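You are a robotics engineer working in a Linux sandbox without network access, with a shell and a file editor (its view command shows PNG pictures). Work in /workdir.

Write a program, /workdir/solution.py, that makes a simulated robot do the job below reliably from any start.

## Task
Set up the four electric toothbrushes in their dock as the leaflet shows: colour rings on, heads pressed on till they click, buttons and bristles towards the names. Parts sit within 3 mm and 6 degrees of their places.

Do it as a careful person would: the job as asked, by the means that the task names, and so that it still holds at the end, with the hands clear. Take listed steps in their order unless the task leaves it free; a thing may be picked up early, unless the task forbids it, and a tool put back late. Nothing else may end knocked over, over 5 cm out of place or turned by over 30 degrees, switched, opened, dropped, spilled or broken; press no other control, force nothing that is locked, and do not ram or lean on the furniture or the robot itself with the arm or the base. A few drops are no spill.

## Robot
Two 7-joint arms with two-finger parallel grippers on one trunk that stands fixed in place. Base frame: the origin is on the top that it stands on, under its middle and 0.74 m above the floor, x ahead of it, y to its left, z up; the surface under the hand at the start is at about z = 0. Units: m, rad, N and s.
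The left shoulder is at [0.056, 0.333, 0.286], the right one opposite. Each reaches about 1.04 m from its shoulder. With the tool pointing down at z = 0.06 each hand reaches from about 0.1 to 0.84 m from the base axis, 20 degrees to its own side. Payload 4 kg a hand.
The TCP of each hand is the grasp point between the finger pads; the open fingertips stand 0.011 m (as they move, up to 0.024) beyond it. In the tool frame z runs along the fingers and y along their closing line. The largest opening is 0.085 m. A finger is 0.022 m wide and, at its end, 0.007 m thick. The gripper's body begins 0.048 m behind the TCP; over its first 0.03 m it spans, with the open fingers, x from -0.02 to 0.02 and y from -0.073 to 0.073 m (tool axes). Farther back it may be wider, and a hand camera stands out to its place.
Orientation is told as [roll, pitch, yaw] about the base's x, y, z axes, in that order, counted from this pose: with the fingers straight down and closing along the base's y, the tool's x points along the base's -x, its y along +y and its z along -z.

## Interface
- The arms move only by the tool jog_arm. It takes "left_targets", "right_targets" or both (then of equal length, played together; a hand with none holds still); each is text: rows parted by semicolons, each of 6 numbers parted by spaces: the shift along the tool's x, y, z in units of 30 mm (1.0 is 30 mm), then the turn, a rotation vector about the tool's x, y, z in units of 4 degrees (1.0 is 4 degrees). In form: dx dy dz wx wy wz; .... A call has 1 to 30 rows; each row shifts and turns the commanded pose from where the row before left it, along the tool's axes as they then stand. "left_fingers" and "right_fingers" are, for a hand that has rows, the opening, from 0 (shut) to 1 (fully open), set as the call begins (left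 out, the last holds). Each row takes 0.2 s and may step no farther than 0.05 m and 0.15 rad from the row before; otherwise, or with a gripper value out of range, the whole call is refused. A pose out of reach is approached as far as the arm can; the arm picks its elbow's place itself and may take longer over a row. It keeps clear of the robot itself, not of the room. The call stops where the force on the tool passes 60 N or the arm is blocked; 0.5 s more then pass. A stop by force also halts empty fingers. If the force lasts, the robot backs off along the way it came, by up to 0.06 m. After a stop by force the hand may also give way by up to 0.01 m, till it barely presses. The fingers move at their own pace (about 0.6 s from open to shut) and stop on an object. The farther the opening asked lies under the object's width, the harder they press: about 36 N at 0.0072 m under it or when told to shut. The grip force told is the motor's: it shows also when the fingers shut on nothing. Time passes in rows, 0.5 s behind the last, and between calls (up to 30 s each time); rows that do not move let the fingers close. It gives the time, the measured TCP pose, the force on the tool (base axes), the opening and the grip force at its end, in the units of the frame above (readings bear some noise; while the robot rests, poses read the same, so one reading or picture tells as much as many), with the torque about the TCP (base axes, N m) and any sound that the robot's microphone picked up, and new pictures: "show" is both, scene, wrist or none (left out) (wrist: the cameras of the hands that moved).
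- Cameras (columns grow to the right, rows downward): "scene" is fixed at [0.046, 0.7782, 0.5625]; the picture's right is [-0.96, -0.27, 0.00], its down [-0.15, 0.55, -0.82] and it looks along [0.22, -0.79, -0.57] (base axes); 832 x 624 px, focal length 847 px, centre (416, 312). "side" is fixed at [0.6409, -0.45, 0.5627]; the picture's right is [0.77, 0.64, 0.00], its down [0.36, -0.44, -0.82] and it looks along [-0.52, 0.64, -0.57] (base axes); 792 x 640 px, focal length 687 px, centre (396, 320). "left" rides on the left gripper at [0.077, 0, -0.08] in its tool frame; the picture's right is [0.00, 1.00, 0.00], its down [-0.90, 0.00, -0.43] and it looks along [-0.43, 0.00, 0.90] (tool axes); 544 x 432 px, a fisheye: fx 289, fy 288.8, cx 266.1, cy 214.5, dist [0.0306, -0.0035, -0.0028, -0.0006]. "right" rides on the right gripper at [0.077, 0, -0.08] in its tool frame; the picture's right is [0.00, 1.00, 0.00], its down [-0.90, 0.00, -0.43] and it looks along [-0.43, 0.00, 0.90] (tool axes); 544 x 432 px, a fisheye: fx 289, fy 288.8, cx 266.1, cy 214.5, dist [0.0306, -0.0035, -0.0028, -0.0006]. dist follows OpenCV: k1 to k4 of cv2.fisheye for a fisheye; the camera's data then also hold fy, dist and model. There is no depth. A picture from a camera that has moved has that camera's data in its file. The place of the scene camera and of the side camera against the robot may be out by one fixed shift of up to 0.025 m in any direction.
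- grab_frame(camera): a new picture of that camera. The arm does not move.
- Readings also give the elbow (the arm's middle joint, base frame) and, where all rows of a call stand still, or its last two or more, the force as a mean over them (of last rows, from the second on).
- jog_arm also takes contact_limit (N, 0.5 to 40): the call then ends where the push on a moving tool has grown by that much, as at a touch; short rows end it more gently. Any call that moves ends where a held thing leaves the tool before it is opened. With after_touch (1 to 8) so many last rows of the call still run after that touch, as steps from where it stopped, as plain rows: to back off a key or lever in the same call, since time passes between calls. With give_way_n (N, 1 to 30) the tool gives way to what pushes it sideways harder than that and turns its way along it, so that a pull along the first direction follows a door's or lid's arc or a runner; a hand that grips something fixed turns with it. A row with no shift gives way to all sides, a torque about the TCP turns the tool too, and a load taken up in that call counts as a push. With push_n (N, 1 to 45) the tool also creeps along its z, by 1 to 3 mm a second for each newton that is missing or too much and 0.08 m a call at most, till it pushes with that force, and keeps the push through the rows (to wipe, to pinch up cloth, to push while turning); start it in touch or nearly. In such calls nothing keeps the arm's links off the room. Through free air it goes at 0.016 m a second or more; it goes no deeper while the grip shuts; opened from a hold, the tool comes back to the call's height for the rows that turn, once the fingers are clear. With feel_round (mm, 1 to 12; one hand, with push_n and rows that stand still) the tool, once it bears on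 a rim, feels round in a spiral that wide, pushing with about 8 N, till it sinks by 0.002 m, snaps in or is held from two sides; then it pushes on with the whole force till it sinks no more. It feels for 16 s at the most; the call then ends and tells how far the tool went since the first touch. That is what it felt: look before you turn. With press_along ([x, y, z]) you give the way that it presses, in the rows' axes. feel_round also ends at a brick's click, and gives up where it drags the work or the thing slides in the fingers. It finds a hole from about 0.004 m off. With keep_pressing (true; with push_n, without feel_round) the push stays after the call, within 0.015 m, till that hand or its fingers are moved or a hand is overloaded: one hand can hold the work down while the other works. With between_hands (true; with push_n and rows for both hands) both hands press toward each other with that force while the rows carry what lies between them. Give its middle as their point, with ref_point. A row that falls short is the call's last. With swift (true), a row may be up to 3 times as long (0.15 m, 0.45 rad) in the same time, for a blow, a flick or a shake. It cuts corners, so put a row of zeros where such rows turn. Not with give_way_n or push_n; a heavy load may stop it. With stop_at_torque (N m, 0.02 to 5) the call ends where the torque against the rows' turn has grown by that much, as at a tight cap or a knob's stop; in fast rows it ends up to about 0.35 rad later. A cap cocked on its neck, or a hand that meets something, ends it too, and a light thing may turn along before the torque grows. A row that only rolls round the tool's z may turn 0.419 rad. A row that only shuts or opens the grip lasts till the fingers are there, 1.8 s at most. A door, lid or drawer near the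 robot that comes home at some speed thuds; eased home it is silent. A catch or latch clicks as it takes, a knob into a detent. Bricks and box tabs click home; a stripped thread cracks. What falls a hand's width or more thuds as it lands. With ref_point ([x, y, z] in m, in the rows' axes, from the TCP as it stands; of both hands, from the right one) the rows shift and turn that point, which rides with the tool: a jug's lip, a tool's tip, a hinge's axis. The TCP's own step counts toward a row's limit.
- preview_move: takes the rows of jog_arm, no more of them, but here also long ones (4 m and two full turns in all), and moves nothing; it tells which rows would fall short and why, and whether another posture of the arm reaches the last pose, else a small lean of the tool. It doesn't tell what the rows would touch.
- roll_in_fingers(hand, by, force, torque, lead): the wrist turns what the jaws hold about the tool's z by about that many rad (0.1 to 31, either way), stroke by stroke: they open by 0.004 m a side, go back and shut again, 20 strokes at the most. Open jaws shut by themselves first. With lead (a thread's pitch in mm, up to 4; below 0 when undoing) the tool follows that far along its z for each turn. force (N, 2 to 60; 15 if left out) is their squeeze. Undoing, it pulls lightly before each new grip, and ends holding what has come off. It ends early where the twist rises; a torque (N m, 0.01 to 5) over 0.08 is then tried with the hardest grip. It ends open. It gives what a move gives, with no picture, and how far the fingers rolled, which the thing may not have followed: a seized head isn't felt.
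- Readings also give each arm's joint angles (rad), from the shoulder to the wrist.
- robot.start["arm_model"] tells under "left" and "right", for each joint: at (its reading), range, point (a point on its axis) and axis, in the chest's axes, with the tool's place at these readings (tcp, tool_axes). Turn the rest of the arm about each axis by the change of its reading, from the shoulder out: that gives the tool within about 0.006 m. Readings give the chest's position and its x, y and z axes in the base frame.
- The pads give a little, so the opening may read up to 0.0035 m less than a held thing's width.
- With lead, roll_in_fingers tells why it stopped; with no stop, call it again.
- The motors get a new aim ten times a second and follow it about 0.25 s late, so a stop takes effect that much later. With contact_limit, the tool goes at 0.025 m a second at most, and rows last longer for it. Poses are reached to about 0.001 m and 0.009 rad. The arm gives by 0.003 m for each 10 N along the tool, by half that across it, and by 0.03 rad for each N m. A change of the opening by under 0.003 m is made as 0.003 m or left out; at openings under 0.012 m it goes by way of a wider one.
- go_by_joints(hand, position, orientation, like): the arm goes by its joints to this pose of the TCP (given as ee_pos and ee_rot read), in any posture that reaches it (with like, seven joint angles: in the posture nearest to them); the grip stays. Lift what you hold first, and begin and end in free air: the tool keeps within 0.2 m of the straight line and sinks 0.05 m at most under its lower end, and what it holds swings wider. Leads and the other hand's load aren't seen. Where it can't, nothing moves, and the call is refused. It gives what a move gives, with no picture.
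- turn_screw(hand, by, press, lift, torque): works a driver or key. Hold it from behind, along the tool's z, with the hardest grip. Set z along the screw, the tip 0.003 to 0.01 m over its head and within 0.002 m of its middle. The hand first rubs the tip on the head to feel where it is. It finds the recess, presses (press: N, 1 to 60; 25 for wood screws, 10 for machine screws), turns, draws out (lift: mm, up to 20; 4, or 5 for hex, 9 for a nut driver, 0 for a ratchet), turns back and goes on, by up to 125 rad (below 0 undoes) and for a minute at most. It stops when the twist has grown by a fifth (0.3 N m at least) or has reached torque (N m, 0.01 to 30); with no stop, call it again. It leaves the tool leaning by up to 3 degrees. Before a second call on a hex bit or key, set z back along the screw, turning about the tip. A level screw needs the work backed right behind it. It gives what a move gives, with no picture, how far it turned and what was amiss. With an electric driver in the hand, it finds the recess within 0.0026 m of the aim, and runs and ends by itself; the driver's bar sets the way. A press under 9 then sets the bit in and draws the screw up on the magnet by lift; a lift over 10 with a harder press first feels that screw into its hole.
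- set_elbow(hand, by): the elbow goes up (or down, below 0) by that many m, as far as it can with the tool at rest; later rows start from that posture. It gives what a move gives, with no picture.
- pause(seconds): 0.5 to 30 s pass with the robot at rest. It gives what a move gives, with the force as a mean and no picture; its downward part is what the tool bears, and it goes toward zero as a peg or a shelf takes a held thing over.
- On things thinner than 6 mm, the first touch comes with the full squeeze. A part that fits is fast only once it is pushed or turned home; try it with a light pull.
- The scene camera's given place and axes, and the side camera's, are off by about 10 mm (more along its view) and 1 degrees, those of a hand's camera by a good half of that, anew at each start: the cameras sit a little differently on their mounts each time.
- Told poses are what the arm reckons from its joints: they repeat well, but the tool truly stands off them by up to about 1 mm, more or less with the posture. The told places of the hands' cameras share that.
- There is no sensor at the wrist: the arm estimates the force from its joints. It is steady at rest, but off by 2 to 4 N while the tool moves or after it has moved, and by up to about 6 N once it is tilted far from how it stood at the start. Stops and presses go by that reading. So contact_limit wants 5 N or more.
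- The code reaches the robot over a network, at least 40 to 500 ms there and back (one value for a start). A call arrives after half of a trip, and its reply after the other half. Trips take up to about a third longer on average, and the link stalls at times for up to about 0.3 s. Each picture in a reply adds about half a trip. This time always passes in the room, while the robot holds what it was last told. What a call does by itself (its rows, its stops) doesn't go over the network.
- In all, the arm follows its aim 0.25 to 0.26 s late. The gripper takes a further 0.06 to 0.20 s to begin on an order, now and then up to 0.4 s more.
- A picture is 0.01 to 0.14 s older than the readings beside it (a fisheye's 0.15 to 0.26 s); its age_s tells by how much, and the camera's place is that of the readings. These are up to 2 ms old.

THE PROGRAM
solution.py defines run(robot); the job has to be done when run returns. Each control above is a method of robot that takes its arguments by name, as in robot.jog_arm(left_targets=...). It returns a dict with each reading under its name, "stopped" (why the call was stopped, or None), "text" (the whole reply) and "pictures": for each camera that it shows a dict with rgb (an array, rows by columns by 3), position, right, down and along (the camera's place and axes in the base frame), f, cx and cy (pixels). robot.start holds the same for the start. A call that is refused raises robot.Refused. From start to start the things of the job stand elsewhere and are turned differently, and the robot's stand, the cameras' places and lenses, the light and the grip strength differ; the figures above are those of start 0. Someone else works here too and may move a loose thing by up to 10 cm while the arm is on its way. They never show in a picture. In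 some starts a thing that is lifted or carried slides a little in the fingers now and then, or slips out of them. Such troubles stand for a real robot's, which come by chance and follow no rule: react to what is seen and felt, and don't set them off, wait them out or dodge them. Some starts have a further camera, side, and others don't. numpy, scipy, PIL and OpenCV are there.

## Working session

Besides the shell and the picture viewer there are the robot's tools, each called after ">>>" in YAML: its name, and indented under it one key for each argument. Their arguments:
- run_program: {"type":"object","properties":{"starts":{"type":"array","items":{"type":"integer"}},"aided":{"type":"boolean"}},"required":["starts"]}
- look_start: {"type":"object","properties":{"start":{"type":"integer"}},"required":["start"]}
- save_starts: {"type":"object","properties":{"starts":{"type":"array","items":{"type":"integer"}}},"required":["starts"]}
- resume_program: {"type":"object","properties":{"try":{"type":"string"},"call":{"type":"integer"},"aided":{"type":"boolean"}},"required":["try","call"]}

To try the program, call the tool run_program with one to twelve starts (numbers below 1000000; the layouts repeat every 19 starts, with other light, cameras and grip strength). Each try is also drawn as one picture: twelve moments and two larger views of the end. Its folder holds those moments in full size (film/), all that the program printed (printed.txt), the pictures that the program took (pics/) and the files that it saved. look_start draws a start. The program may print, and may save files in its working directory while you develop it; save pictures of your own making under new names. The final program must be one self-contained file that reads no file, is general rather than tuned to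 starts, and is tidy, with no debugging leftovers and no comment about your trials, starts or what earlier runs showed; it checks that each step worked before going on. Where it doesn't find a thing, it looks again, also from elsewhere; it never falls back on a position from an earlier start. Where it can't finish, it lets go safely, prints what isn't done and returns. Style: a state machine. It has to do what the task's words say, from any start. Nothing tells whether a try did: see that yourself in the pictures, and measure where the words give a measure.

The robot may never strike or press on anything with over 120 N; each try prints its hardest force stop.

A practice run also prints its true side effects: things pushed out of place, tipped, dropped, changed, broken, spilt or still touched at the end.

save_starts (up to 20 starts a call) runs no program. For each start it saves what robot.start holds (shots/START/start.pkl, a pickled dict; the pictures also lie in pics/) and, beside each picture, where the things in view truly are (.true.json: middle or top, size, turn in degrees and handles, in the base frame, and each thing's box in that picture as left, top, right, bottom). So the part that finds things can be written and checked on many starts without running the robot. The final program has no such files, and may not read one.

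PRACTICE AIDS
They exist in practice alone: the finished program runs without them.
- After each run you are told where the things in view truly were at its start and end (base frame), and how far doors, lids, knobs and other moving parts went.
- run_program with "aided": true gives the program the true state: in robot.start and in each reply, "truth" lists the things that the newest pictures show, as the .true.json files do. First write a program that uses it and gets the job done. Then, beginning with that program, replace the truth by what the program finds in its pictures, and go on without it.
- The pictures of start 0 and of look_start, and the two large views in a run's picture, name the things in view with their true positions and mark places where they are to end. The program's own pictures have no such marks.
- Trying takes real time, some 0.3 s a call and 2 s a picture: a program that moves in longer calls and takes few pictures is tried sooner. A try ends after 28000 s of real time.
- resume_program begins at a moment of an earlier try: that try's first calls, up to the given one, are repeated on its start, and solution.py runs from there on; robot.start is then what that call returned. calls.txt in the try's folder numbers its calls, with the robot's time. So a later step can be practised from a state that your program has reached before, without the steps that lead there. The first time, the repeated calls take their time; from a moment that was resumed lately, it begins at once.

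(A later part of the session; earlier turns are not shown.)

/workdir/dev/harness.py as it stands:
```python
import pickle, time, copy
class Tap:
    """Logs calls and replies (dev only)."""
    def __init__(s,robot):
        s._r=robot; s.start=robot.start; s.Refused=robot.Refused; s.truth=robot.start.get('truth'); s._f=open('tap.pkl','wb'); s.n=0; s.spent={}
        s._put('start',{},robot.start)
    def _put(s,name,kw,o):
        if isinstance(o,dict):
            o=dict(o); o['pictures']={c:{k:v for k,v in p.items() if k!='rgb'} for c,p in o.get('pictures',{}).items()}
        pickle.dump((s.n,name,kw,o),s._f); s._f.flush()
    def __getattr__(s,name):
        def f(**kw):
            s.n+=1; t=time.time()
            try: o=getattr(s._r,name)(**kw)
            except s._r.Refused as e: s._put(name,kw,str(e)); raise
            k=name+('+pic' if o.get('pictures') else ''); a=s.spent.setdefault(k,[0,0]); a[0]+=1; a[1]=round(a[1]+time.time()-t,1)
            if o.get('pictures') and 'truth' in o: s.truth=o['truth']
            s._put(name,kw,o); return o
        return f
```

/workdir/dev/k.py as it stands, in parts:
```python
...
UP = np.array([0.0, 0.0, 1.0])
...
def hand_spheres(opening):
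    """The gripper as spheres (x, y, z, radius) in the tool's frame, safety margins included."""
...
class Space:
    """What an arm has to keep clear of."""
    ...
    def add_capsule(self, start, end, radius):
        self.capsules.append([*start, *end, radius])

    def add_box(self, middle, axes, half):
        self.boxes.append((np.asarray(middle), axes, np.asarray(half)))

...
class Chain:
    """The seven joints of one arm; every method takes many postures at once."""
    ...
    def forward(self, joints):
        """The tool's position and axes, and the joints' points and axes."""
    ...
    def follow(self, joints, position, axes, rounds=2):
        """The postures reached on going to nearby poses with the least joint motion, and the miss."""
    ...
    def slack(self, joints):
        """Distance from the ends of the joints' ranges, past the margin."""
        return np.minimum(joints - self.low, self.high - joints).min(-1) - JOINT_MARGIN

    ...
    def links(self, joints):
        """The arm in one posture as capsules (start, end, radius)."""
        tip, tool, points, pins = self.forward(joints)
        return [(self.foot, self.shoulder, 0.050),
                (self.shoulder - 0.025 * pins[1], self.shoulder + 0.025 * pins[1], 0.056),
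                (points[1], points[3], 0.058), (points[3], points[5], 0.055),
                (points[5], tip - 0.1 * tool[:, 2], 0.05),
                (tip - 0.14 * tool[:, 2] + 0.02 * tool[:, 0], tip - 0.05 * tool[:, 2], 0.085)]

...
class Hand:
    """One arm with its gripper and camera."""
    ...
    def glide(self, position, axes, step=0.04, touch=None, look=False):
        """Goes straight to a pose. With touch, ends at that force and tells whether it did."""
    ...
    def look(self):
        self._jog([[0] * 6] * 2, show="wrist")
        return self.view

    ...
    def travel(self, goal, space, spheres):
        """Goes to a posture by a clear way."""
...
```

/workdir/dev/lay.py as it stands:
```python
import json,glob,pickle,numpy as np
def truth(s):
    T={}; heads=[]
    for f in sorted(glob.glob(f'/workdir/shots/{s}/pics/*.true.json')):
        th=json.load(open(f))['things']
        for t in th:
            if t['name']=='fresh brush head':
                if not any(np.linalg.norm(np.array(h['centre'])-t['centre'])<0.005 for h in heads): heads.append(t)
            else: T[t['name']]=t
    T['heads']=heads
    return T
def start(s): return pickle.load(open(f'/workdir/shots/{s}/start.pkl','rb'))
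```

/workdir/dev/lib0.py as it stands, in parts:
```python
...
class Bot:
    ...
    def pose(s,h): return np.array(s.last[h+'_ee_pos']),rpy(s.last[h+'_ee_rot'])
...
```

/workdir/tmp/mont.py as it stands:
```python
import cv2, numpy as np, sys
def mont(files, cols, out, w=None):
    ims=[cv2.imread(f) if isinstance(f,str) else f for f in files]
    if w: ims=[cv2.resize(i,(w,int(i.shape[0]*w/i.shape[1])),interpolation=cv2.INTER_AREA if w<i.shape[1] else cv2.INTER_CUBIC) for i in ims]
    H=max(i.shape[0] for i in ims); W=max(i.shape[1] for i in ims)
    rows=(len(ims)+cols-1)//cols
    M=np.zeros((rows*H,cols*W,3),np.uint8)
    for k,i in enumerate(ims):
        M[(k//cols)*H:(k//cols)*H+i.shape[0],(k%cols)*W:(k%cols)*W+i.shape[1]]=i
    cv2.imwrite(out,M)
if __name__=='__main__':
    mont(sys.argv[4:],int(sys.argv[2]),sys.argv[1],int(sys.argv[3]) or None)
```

View /workdir/tmp/a.png

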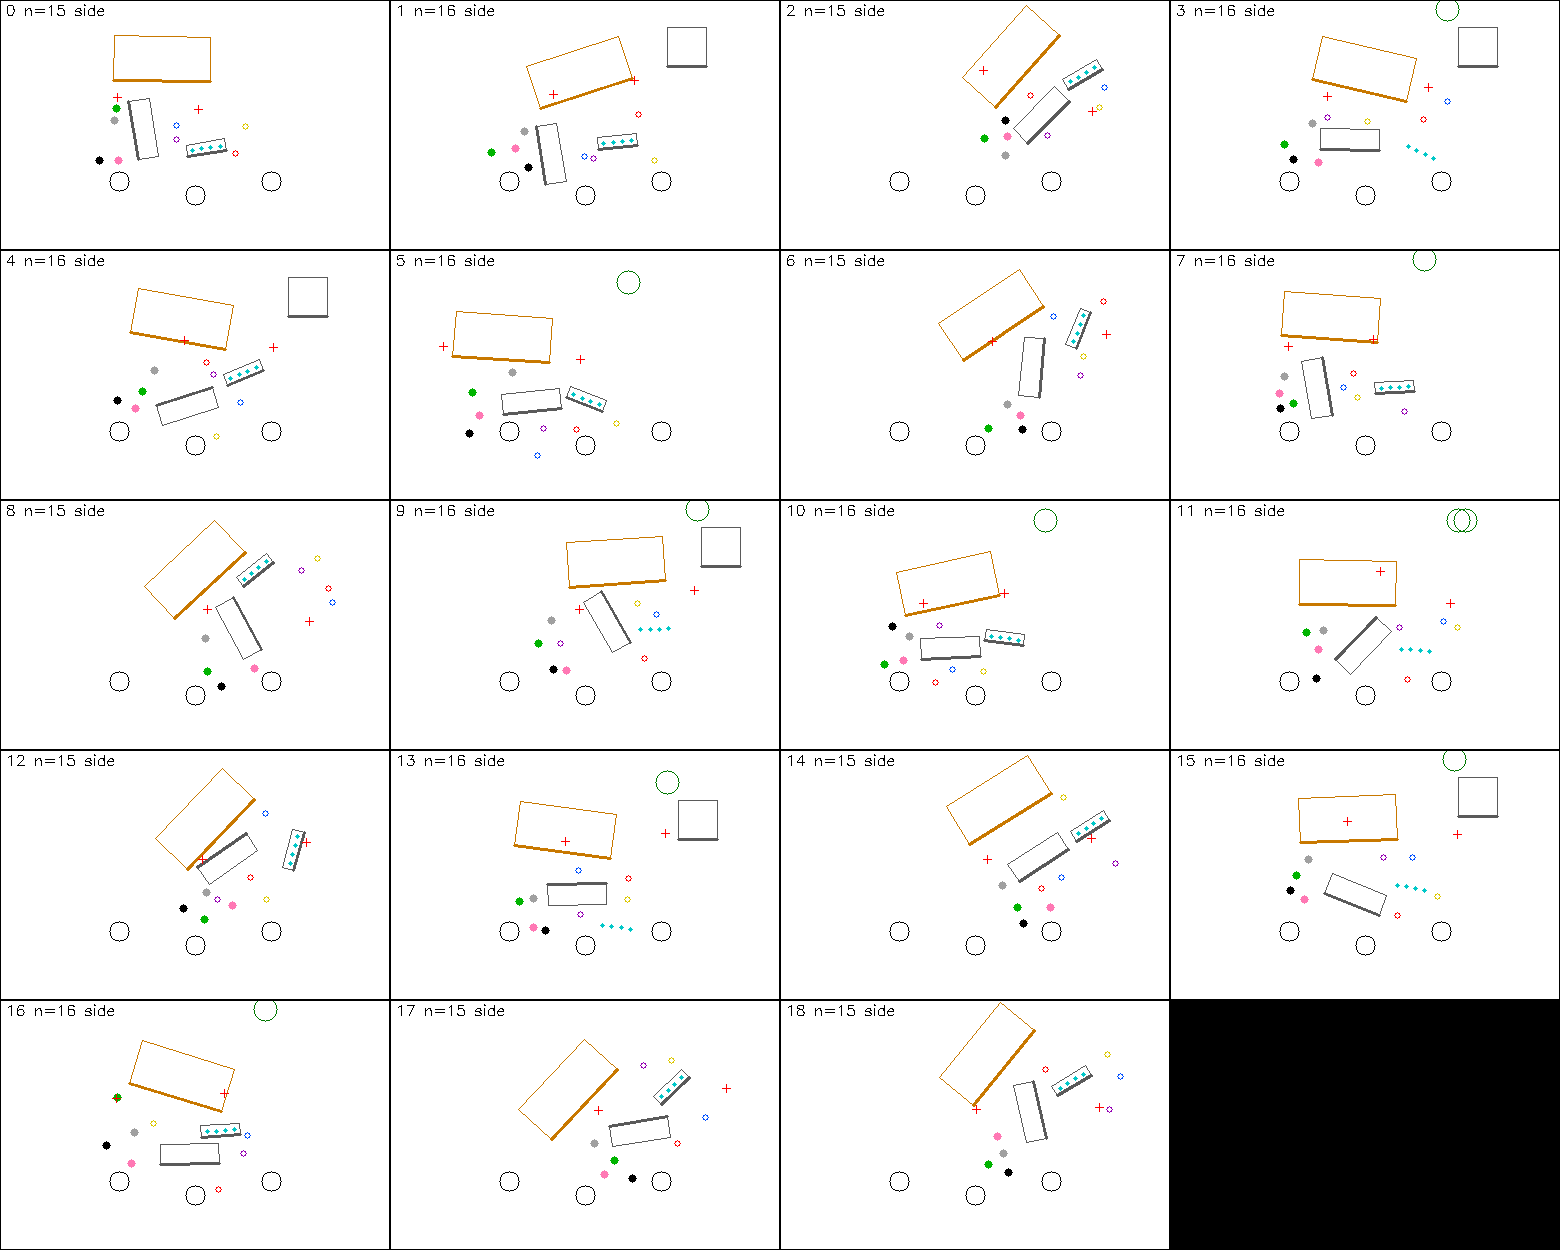

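```bash
cd /workdir; cat src/*.py > dev/k.py; cat > tmp/t2.py <<'EOF'
import sys; sys.path[:0]=['/workdir/dev']
from lay import *; from k import *
np.set_printoptions(precision=2,suppress=True,linewidth=200)
for s in range(19):
    st=start(s); o=f'{s:2d}'
    for h in ('left','right'):
        c=Chain(st,h); q=np.array(st[h+'_joint angles']); p,R,_,_=c.forward(q); q2=q
        for d in (0.03,0.06,0.1): q2,_=c.follow(q2,p+d*UP,R)
        o+=f" | {np.array(st[h+'_ee_pos'])} {q} sl {c.slack(q)+.28:.2f} {c.slack(q2)+.28:.2f}"
    print(o)
print(c.low,c.high,c.upper,c.fore,c.hand,c.signs, Chain(st,'left').signs)
EOF
python tmp/t2.py; ls runs/005_start9/pics | head -8; head -5 runs/005_start9/calls.txt | cut -c1-200
```

```text
 0 | [0.42 0.34 0.26] [-0.95  0.5  -1.34  1.78  0.51  1.28  2.62] sl 0.43 0.34 | [ 0.38 -0.01  0.26] [ 0.75  0.38 -0.05  1.56  0.02  1.21  2.34] sl 0.72 0.53
 1 | [0.44 0.14 0.34] [ 0.08  0.31 -0.54  1.42  0.16  1.46  2.52] sl 0.53 0.26 | [ 0.5  -0.21  0.27] [-0.33  0.56 -0.97  1.48  0.46  1.35  2.47] sl 0.58 0.40
 2 | [ 0.54 -0.03  0.28] [ 0.61  0.76 -0.1   0.8   0.07  1.58  2.46] sl 0.46 0.04 | [ 0.36 -0.51  0.34] [-0.01  0.1   0.59  1.66 -0.06  1.4  -2.52] sl 0.53 0.32
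 3 | [0.43 0.17 0.26] [-0.14  0.36 -0.76  1.67  0.27  1.21  2.46] sl 0.59 0.53 | [ 0.47 -0.27  0.26] [-0.66  0.63 -1.32  1.63  0.62  1.37  2.4 ] sl 0.66 0.41
 4 | [0.46 0.05 0.26] [ 0.39  0.48 -0.35  1.4   0.17  1.29  2.39] sl 0.67 0.46 | [ 0.42 -0.34  0.32] [ 2.08 -0.72  1.35  1.7   0.7   1.61  2.37] sl 0.43 0.18
 5 | [0.43 0.62 0.24] [-0.54  0.43  0.17  1.52 -0.08  1.2  -2.41] sl 0.64 0.55 | [0.38 0.02 0.28] [ 0.83  0.41 -0.01  1.42  0.01  1.3   2.3 ] sl 0.74 0.43
 6 | [ 0.45 -0.08  0.35] [ 0.8   0.64  0.01  0.8  -0.    1.7   2.35] sl 0.34 -0.22 | [ 0.48 -0.57  0.26] [-0.17  0.48  0.55  1.44 -0.26  1.29 -2.4 ] sl 0.65 0.46
 7 | [0.43 0.33 0.34] [-0.97  0.59 -1.6   1.58  0.59  1.58  2.5 ] sl 0.46 0.19 | [ 0.46 -0.04  0.25] [ 0.51  0.5  -0.21  1.39  0.1   1.26  2.42] sl 0.63 0.48
 8 | [ 0.37 -0.05  0.27] [ 0.99  0.47  0.18  1.38 -0.09  1.31  2.33] sl 0.72 0.43 | [ 0.32 -0.49  0.25] [-0.15  0.07  0.44  2.   -0.04  1.07 -2.53] sl 0.53 0.47
 9 | [0.38 0.03 0.27] [ 0.7   0.34 -0.08  1.57  0.03  1.23  2.35] sl 0.70 0.50 | [ 0.46 -0.47  0.31] [ 0.33  0.37  0.97  1.54 -0.3   1.39 -2.48] sl 0.58 0.35
10 | [0.4  0.23 0.29] [-0.69  0.49 -1.44  1.75  0.5   1.35  2.29] sl 0.69 0.41 | [ 0.44 -0.13  0.29] [ 0.04  0.39 -0.64  1.51  0.24  1.32  2.43] sl 0.62 0.42
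11 | [ 0.54 -0.06  0.29] [ 0.63  0.83 -0.17  0.68  0.12  1.64  2.4 ] sl 0.40 -0.45 | [ 0.4  -0.37  0.35] [ 1.89 -0.63  1.29  1.68  0.6   1.64  2.52] sl 0.40 0.14
12 | [ 0.37 -0.03  0.34] [ 0.92  0.4   0.12  1.24 -0.05  1.5   2.33] sl 0.54 0.20 | [ 0.45 -0.48  0.25] [ 0.22  0.38  0.82  1.71 -0.29  1.19 -2.46] sl 0.60 0.53
13 | [0.45 0.09 0.26] [ 0.27  0.44 -0.43  1.48  0.19  1.26  2.42] sl 0.64 0.48 | [ 0.49 -0.35  0.27] [ 0.71  0.47  1.13  1.64 -0.44  1.31 -2.65] sl 0.40 0.33
14 | [ 0.37 -0.05  0.25] [ 0.8   0.5  -0.14  1.41  0.07  1.24  2.2 ] sl 0.80 0.51 | [ 0.46 -0.51  0.33] [ 0.09  0.36  0.73  1.43 -0.23  1.44 -2.5 ] sl 0.56 0.29
15 | [0.54 0.08 0.35] [ 0.28  0.6  -0.43  0.94  0.24  1.64  2.51] sl 0.40 0.00 | [ 0.48 -0.4   0.25] [ 0.49  0.45  0.96  1.67 -0.39  1.23 -2.58] sl 0.47 0.40
16 | [0.42 0.34 0.33] [ 2.07 -0.71  1.31  1.67  0.69  1.67  2.38] sl 0.38 0.13 | [ 0.44 -0.13  0.26] [ 0.07  0.41 -0.6   1.58  0.24  1.23  2.43] sl 0.63 0.51
17 | [ 0.37 -0.06  0.27] [ 1.    0.47  0.18  1.35 -0.08  1.32  2.32] sl 0.72 0.41 | [ 0.47 -0.61  0.26] [-0.29  0.5   0.53  1.39 -0.25  1.32 -2.32] sl 0.73 0.43
18 | [ 0.38 -0.01  0.27] [ 0.67  0.41 -0.21  1.48  0.09  1.26  2.25] sl 0.78 0.48 | [ 0.38 -0.54  0.35] [-0.19  0.18  0.48  1.53 -0.08  1.45 -2.47] sl 0.59 0.27
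[-3.05 -2.2  -3.05  0.03 -3.05 -2.04 -3.05] [3.05 2.2  3.05 2.53 3.05 2.04 3.05] 0.42083994909058126 0.31435401600115354 0.3095003544815391 [ 1.  1. -1.  1. -1.  1. -1.] [-1.  1.  1.  1.  1.  1.  1.]
000_left.json
000_left.png
000_right.json
000_right.png
000_scene.json
000_scene.png
000_side.json
000_side.png
1 4.7 s jog_arm
2 5.6 s jog_arm
3 11.8 s go_by_joints
4 13.7 s jog_arm
5 14.8 s jog_arm
```

```bash
cd /workdir; python - <<'EOF'
import re
p='src/b_kin.py'; s=open(p).read()
s=s.replace("""        return [(self.foot, self.shoulder, 0.050),
                (self.shoulder - 0.025 * pins[1], self.shoulder + 0.025 * pins[1], 0.056),
                (points[1], points[3], 0.058), (points[3], points[5], 0.055),""","""        return [(self.foot, self.shoulder, 0.048),
                (self.shoulder - 0.012 * pins[1], self.shoulder + 0.012 * pins[1], 0.048),
                (points[1], points[3], 0.047), (points[3], points[5], 0.055),""")
open(p,'w').write(s)
EOF
cat src/*.py > dev/k.py
cat > solution.py <<'EOF'
import sys,re,time
sys.path.insert(0,'/workdir/dev')
from k import *
from harness import Tap
def run(robot):
    t0=time.time()
    robot=Tap(robot); np.set_printoptions(precision=3,suppress=True,linewidth=200)
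    L,R=Hand(robot,'left'),Hand(robot,'right')
    def space(other):
        sp=Space()
        for l in other.chain.links(other.joints): sp.add_capsule(*l)
        sp.add_capsule([0,0,0.09],[-0.17,0,0.8],0.018); sp.add_box([0.6,0,0],np.eye(3),[0.45,1,0.27]); sp.add_box([0.9,0,0],np.eye(3),[0.33,1,0.55])
        return sp
    S=hand_spheres(0.085)
    def posture(h,az,spin,out=0.2,lean=-0.25):
        inward=-1 if h.side=='left' else 1
        return np.array([az*inward,lean,0,1.62,0,math.pi-lean-1.62-out,spin*inward])*h.chain.signs
    for h in (L,R):
        if h.pose[0][2]<0.30: h.glide(h.pose[0]+UP*(0.30-h.pose[0][2]),h.pose[1])
    order=sorted((L,R),key=lambda h:-h.pose[0][1]*(1 if h is L else -1))
    for h in order:
        o=L if h is R else R
        first=min((2.0,-2.0),key=lambda s:abs(posture(h,0,s)[6]-h.joints[6])); h.first=first
        h.travel(posture(h,0,first),space(o),S)
    for h in order:
        o=L if h is R else R
        for az,sp in ((0,h.first),(0,0),(0,-h.first),(0.9,-h.first),(0.9,0),(0.9,h.first)):
            q=posture(h,az,sp,lean=-0.25 if az==0 else -0.1)
            if np.abs(q-h.joints)[:6].max()<0.3:
                p,ax,_,_=h.chain.forward(q); h.glide(p,ax,look=True)
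            else: h.travel(q,space(o),S); h.look()
        h.travel(posture(h,0,h.first),space(o),S)
    print(round(t0%10000),round(time.time()-t0),robot.spent,robot.n)
EOF
```

```text
(no output)
```

>>> run_program:
  starts: [0,2,13]

```text
start 0: the program ran to its end; ended at 68 s after 22 calls; force stops 0; side effects: none; picture: runs/007_start0/film.png
truly, at the start (base frame, m): toothbrush dock middle [0.289, 0.225, 0.017], turned -171.0 degrees; black toothbrush handle middle [0.152, 0.419, 0.085], turned -41.0 degrees; red brush ring middle [0.183, -0.172, 0.004], turned 162.0 degrees; white toothbrush handle middle [0.328, 0.351, 0.085], turned -123.0 degrees; purple brush ring middle [0.242, 0.081, 0.004], turned 161.0 degrees; pink toothbrush handle middle [0.151, 0.335, 0.085], turned -19.0 degrees; yellow brush ring middle [0.298, -0.219, 0.004], turned 1.0 degrees; green toothbrush handle middle [0.38, 0.344, 0.085], turned -80.0 degrees; blue brush ring middle [0.303, 0.082, 0.004], turned 50.0 degrees; fresh brush head middle [0.197, 0.012, 0.05], turned -81.0 degrees; fresh brush head middle [0.203, -0.028, 0.05], turned -81.0 degrees; fresh brush head middle [0.209, -0.067, 0.05], turned -81.0 degrees; fresh brush head middle [0.215, -0.107, 0.05], turned -81.0 degrees; brush head holder middle [0.208, -0.047, 0.014], turned -81.0 degrees; leaflet middle [0.594, 0.145, 0.133], turned -91.0 degrees
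truly, at the end (base frame, m): toothbrush dock middle [0.289, 0.225, 0.017], turned -171.0 degrees; black toothbrush handle middle [0.152, 0.419, 0.085], turned -41.0 degrees; red brush ring middle [0.183, -0.172, 0.004], turned 162.0 degrees; white toothbrush handle middle [0.328, 0.351, 0.085], turned -123.0 degrees; purple brush ring middle [0.242, 0.081, 0.004], turned 161.0 degrees; pink toothbrush handle middle [0.151, 0.335, 0.085], turned -19.0 degrees; yellow brush ring middle [0.298, -0.219, 0.004], turned 1.0 degrees; green toothbrush handle middle [0.38, 0.344, 0.085], turned -80.0 degrees; blue brush ring middle [0.303, 0.082, 0.004], turned 50.0 degrees; fresh brush head middle [0.197, 0.012, 0.05], turned -81.0 degrees; fresh brush head middle [0.203, -0.028, 0.05], turned -81.0 degrees; fresh brush head middle [0.209, -0.067, 0.05], turned -81.0 degrees; fresh brush head middle [0.215, -0.107, 0.05], turned -81.0 degrees
649 48 {'jog_arm': [2, 1.1], 'go_by_joints': [8, 19.3], 'jog_arm+pic': [12, 27.8]} 22

start 2: the program ran to its end; ended at 65 s after 21 calls; force stops 0; side effects: none; picture: runs/007_start2/film.png
truly, at the start (base frame, m): toothbrush dock middle [0.35, -0.286, 0.017], turned -45.0 degrees; black toothbrush handle middle [0.327, -0.13, 0.085], turned -29.0 degrees; red brush ring middle [0.434, -0.241, 0.004], turned 143.0 degrees; white toothbrush handle middle [0.172, -0.132, 0.085], turned -83.0 degrees; purple brush ring middle [0.26, -0.313, 0.004], turned -149.0 degrees; pink toothbrush handle middle [0.257, -0.138, 0.085], turned 25.0 degrees; yellow brush ring middle [0.381, -0.539, 0.004], turned -177.0 degrees; green toothbrush handle middle [0.247, -0.04, 0.085], turned -73.0 degrees; blue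 brush ring middle [0.469, -0.562, 0.004], turned -111.0 degrees; fresh brush head middle [0.495, -0.414, 0.05], turned -59.0 degrees; fresh brush head middle [0.515, -0.448, 0.05], turned -59.0 degrees; fresh brush head middle [0.536, -0.483, 0.05], turned -59.0 degrees; fresh brush head middle [0.556, -0.517, 0.05], turned -59.0 degrees; leaflet middle [0.604, -0.154, 0.133], turned -42.0 degrees; brush head holder middle [0.527, -0.465, 0.014], turned -59.0 degrees
truly, at the end (base frame, m): toothbrush dock middle [0.35, -0.286, 0.017], turned -45.0 degrees; black toothbrush handle middle [0.327, -0.13, 0.085], turned -29.0 degrees; red brush ring middle [0.434, -0.241, 0.004], turned 143.0 degrees; white toothbrush handle middle [0.172, -0.132, 0.085], turned -83.0 degrees; purple brush ring middle [0.26, -0.313, 0.004], turned -149.0 degrees; pink toothbrush handle middle [0.257, -0.138, 0.085], turned 25.0 degrees; yellow brush ring middle [0.381, -0.539, 0.004], turned -177.0 degrees; green toothbrush handle middle [0.247, -0.04, 0.085], turned -73.0 degrees; blue brush ring middle [0.469, -0.562, 0.004], turned -111.0 degrees; fresh brush head middle [0.495, -0.414, 0.05], turned -59.0 degrees; fresh brush head middle [0.515, -0.448, 0.05], turned -59.0 degrees; fresh brush head middle [0.536, -0.483, 0.05], turned -59.0 degrees; fresh brush head middle [0.556, -0.517, 0.05], turned -59.0 degrees
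650 48 {'jog_arm': [1, 0.5], 'go_by_joints': [8, 18.5], 'jog_arm+pic': [12, 29.2]} 21

start 13: the program ran to its end; ended at 72 s after 22 calls; force stops 0; side effects: none; picture: runs/007_start13/film.png
truly, at the start (base frame, m): toothbrush dock middle [0.221, 0.035, 0.017], turned 91.0 degrees; black toothbrush handle middle [0.064, 0.175, 0.085], turned -100.0 degrees; red brush ring middle [0.291, -0.185, 0.004], turned -151.0 degrees; white toothbrush handle middle [0.203, 0.226, 0.085], turned -111.0 degrees; purple brush ring middle [0.135, 0.02, 0.004], turned 147.0 degrees; pink toothbrush handle middle [0.08, 0.227, 0.085], turned -46.0 degrees; yellow brush ring middle [0.202, -0.183, 0.004], turned -136.0 degrees; green toothbrush handle middle [0.193, 0.287, 0.085], turned -125.0 degrees; blue brush ring middle [0.328, 0.031, 0.004], turned -119.0 degrees; fresh brush head middle [0.089, -0.076, 0.05], turned -99.0 degrees; fresh brush head middle [0.083, -0.115, 0.05], turned -99.0 degrees; fresh brush head middle [0.077, -0.155, 0.05], turned -99.0 degrees; fresh brush head middle [0.071, -0.194, 0.05], turned -99.0 degrees; leaflet middle [0.502, 0.087, 0.133], turned -98.0 degrees; ninth socket switch middle [0.709, -0.355, 0.287], turned to -7.0 degrees (shut -7.0, open 7.0); snake plant middle [0.545, -0.49, 0.25], turned -90.0 degrees
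truly, at the end (base frame, m): toothbrush dock middle [0.221, 0.035, 0.017], turned 91.0 degrees; black toothbrush handle middle [0.064, 0.175, 0.085], turned -100.0 degrees; red brush ring middle [0.291, -0.185, 0.004], turned -151.0 degrees; white toothbrush handle middle [0.203, 0.226, 0.085], turned -111.0 degrees; purple brush ring middle [0.135, 0.02, 0.004], turned 147.0 degrees; pink toothbrush handle middle [0.08, 0.227, 0.085], turned -46.0 degrees; yellow brush ring middle [0.202, -0.183, 0.004], turned -136.0 degrees; green toothbrush handle middle [0.193, 0.287, 0.085], turned -125.0 degrees; blue brush ring middle [0.328, 0.031, 0.004], turned -119.0 degrees; fresh brush head middle [0.089, -0.076, 0.05], turned -99.0 degrees; fresh brush head middle [0.083, -0.115, 0.05], turned -99.0 degrees; fresh brush head middle [0.077, -0.155, 0.05], turned -99.0 degrees; fresh brush head middle [0.071, -0.194, 0.05], turned -99.0 degrees; ninth socket switch middle [0.709, -0.355, 0.287], turned to -7.0 degrees (shut -7.0, open 7.0); tenth socket switch middle [0.709, -0.385, 0.287], turned to 7.0 degrees (shut -7.0, open 7.0)
truly, parts that move: ninth socket switch turns from -7 (shut) to 7 (open) degrees: -7 at the start, -7 to -7 on the way, -7 at the end; tenth socket switch turns from -7 (shut) to 7 (open) degrees: 7 at the start, 7 to 7 on the way, 7 at the end
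651 51 {'jog_arm': [2, 1.2], 'go_by_joints': [8, 20.6], 'jog_arm+pic': [12, 28.7]} 22
```

```bash
cd /workdir; ls runs/007_start0/pics | grep png | tr '\n' ' '; for s in 0 2; do python tmp/mont.py tmp/m$s.png 4 440 $(ls runs/007_start$s/pics/*.png | grep -v 000_); done
```

```text
000_left.png 000_right.png 000_scene.png 000_side.png 006_left.png 007_left.png 011_left.png 013_left.png 014_left.png 016_left.png 019_right.png 020_right.png 024_right.png 026_right.png 027_right.png 029_right.png 
```

View /workdir/tmp/m0.png

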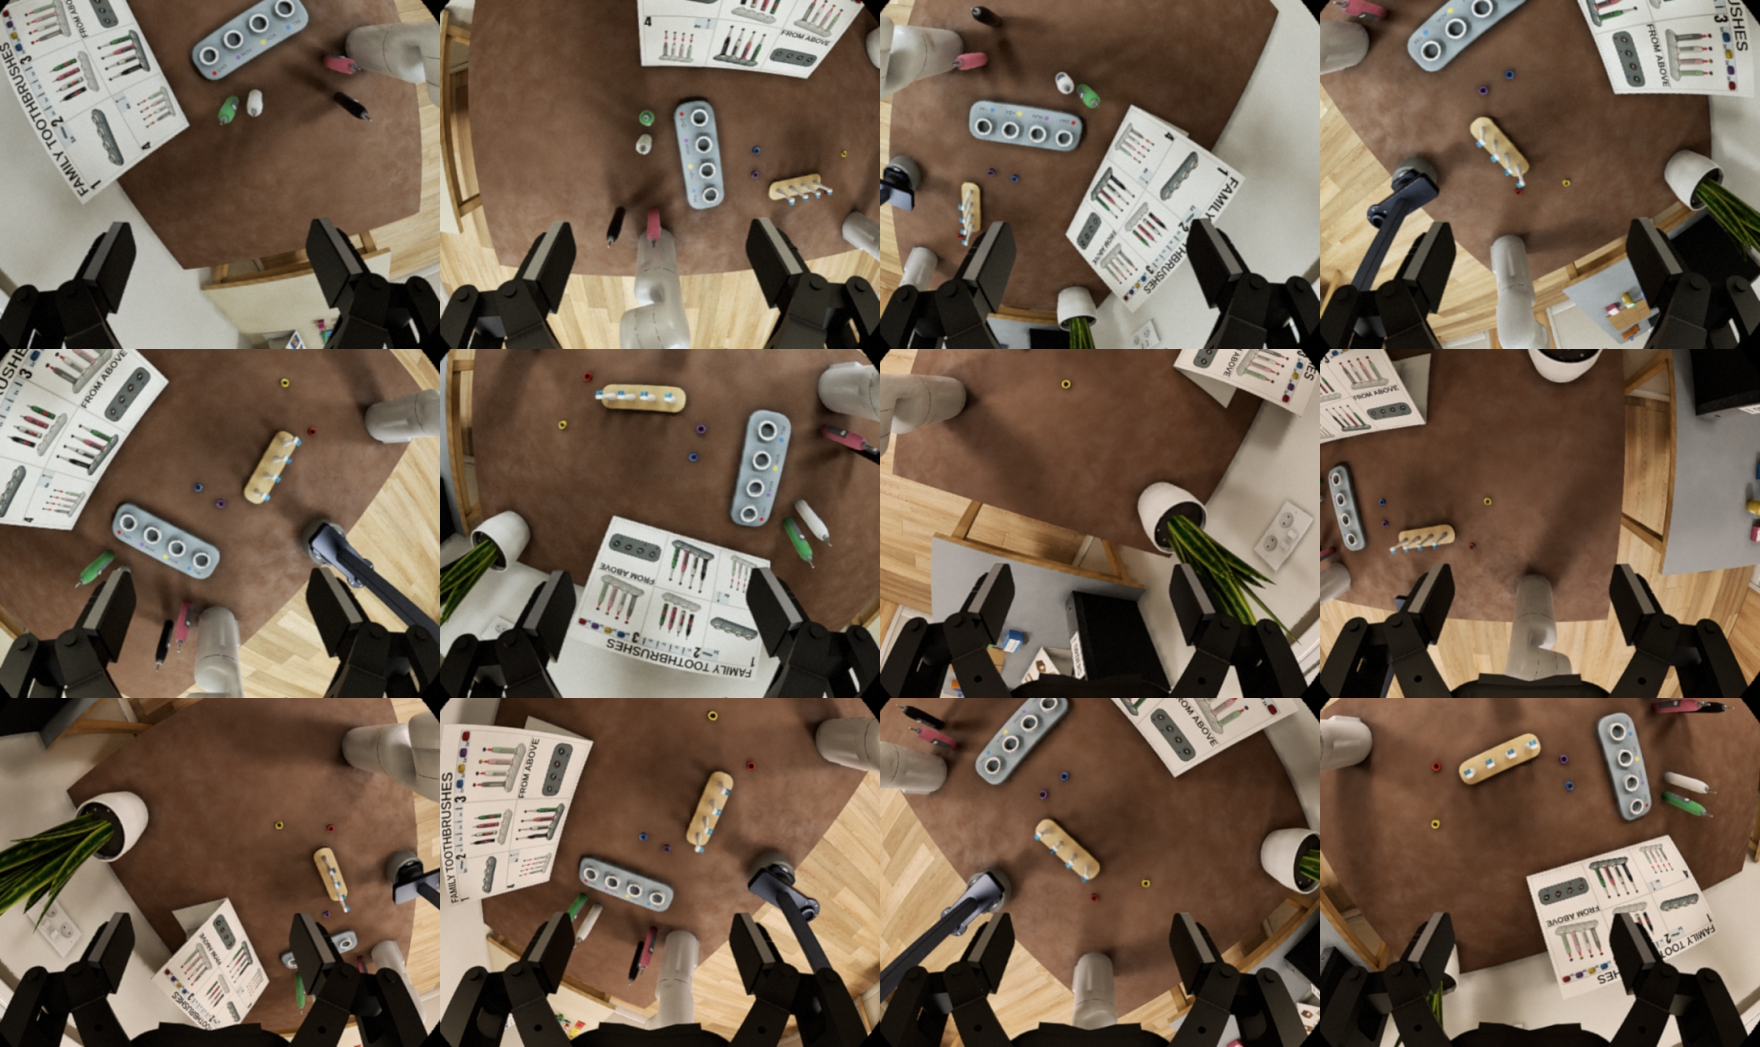

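View /workdir/tmp/m2.png

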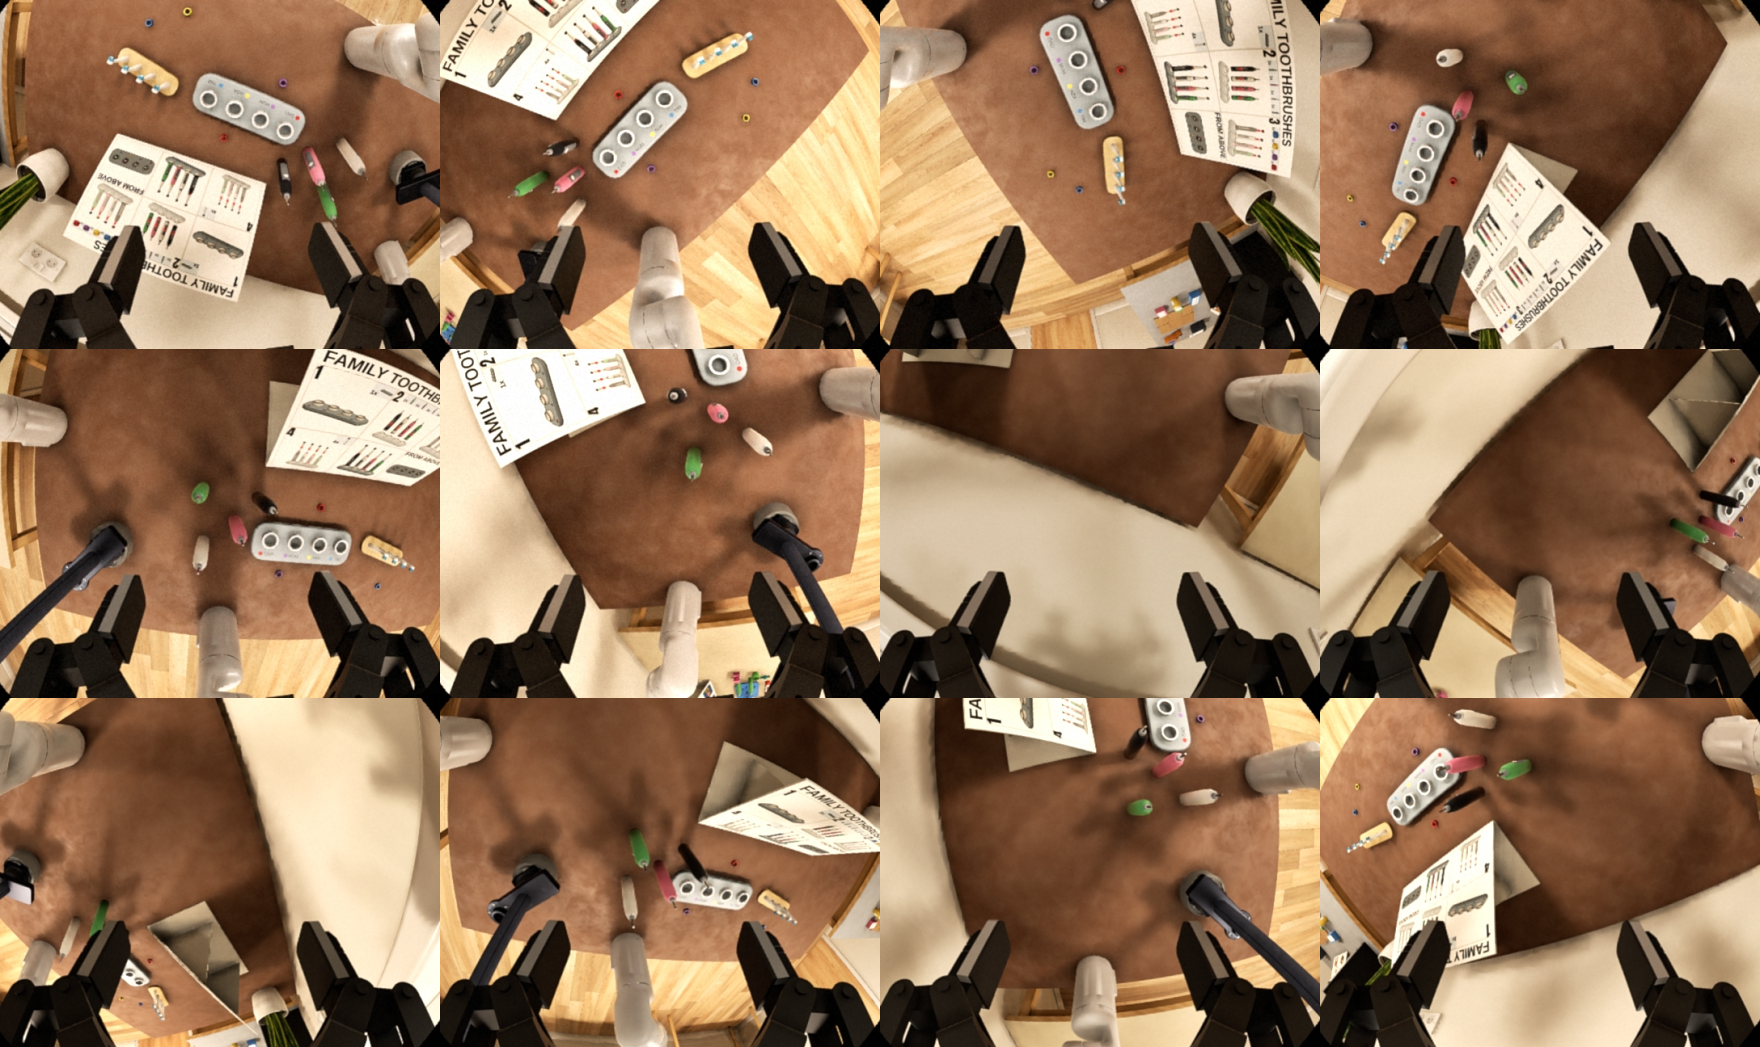

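```bash
cd /workdir; python - <<'EOF'
s=open('solution.py').read()
s=s.replace("def posture(h,az,spin,out=0.2,lean=-0.25):","def posture(h,az,spin,out=0.2,lean=-0.3):\n        az=az or 0.3; lean=-0.3 if az==0.3 else -0.15")
s=s.replace("(0.9,-h.first),(0.9,0),(0.9,h.first)","(1.0,-h.first),(1.0,0),(1.0,h.first)")
s=s.replace("        h.travel(posture(h,0,h.first),space(o),S)\n    print","        if h is order[0]: h.travel(posture(h,0,h.first),space(o),S)\n    print")
open('solution.py','w').write(s)
EOF
(while true; do free -m | awk '/Mem/{print $3}'; sleep 5; done > tmp/mem.txt 2>&1 & echo $! > tmp/mem.pid); echo ok
```

```text
ok
```

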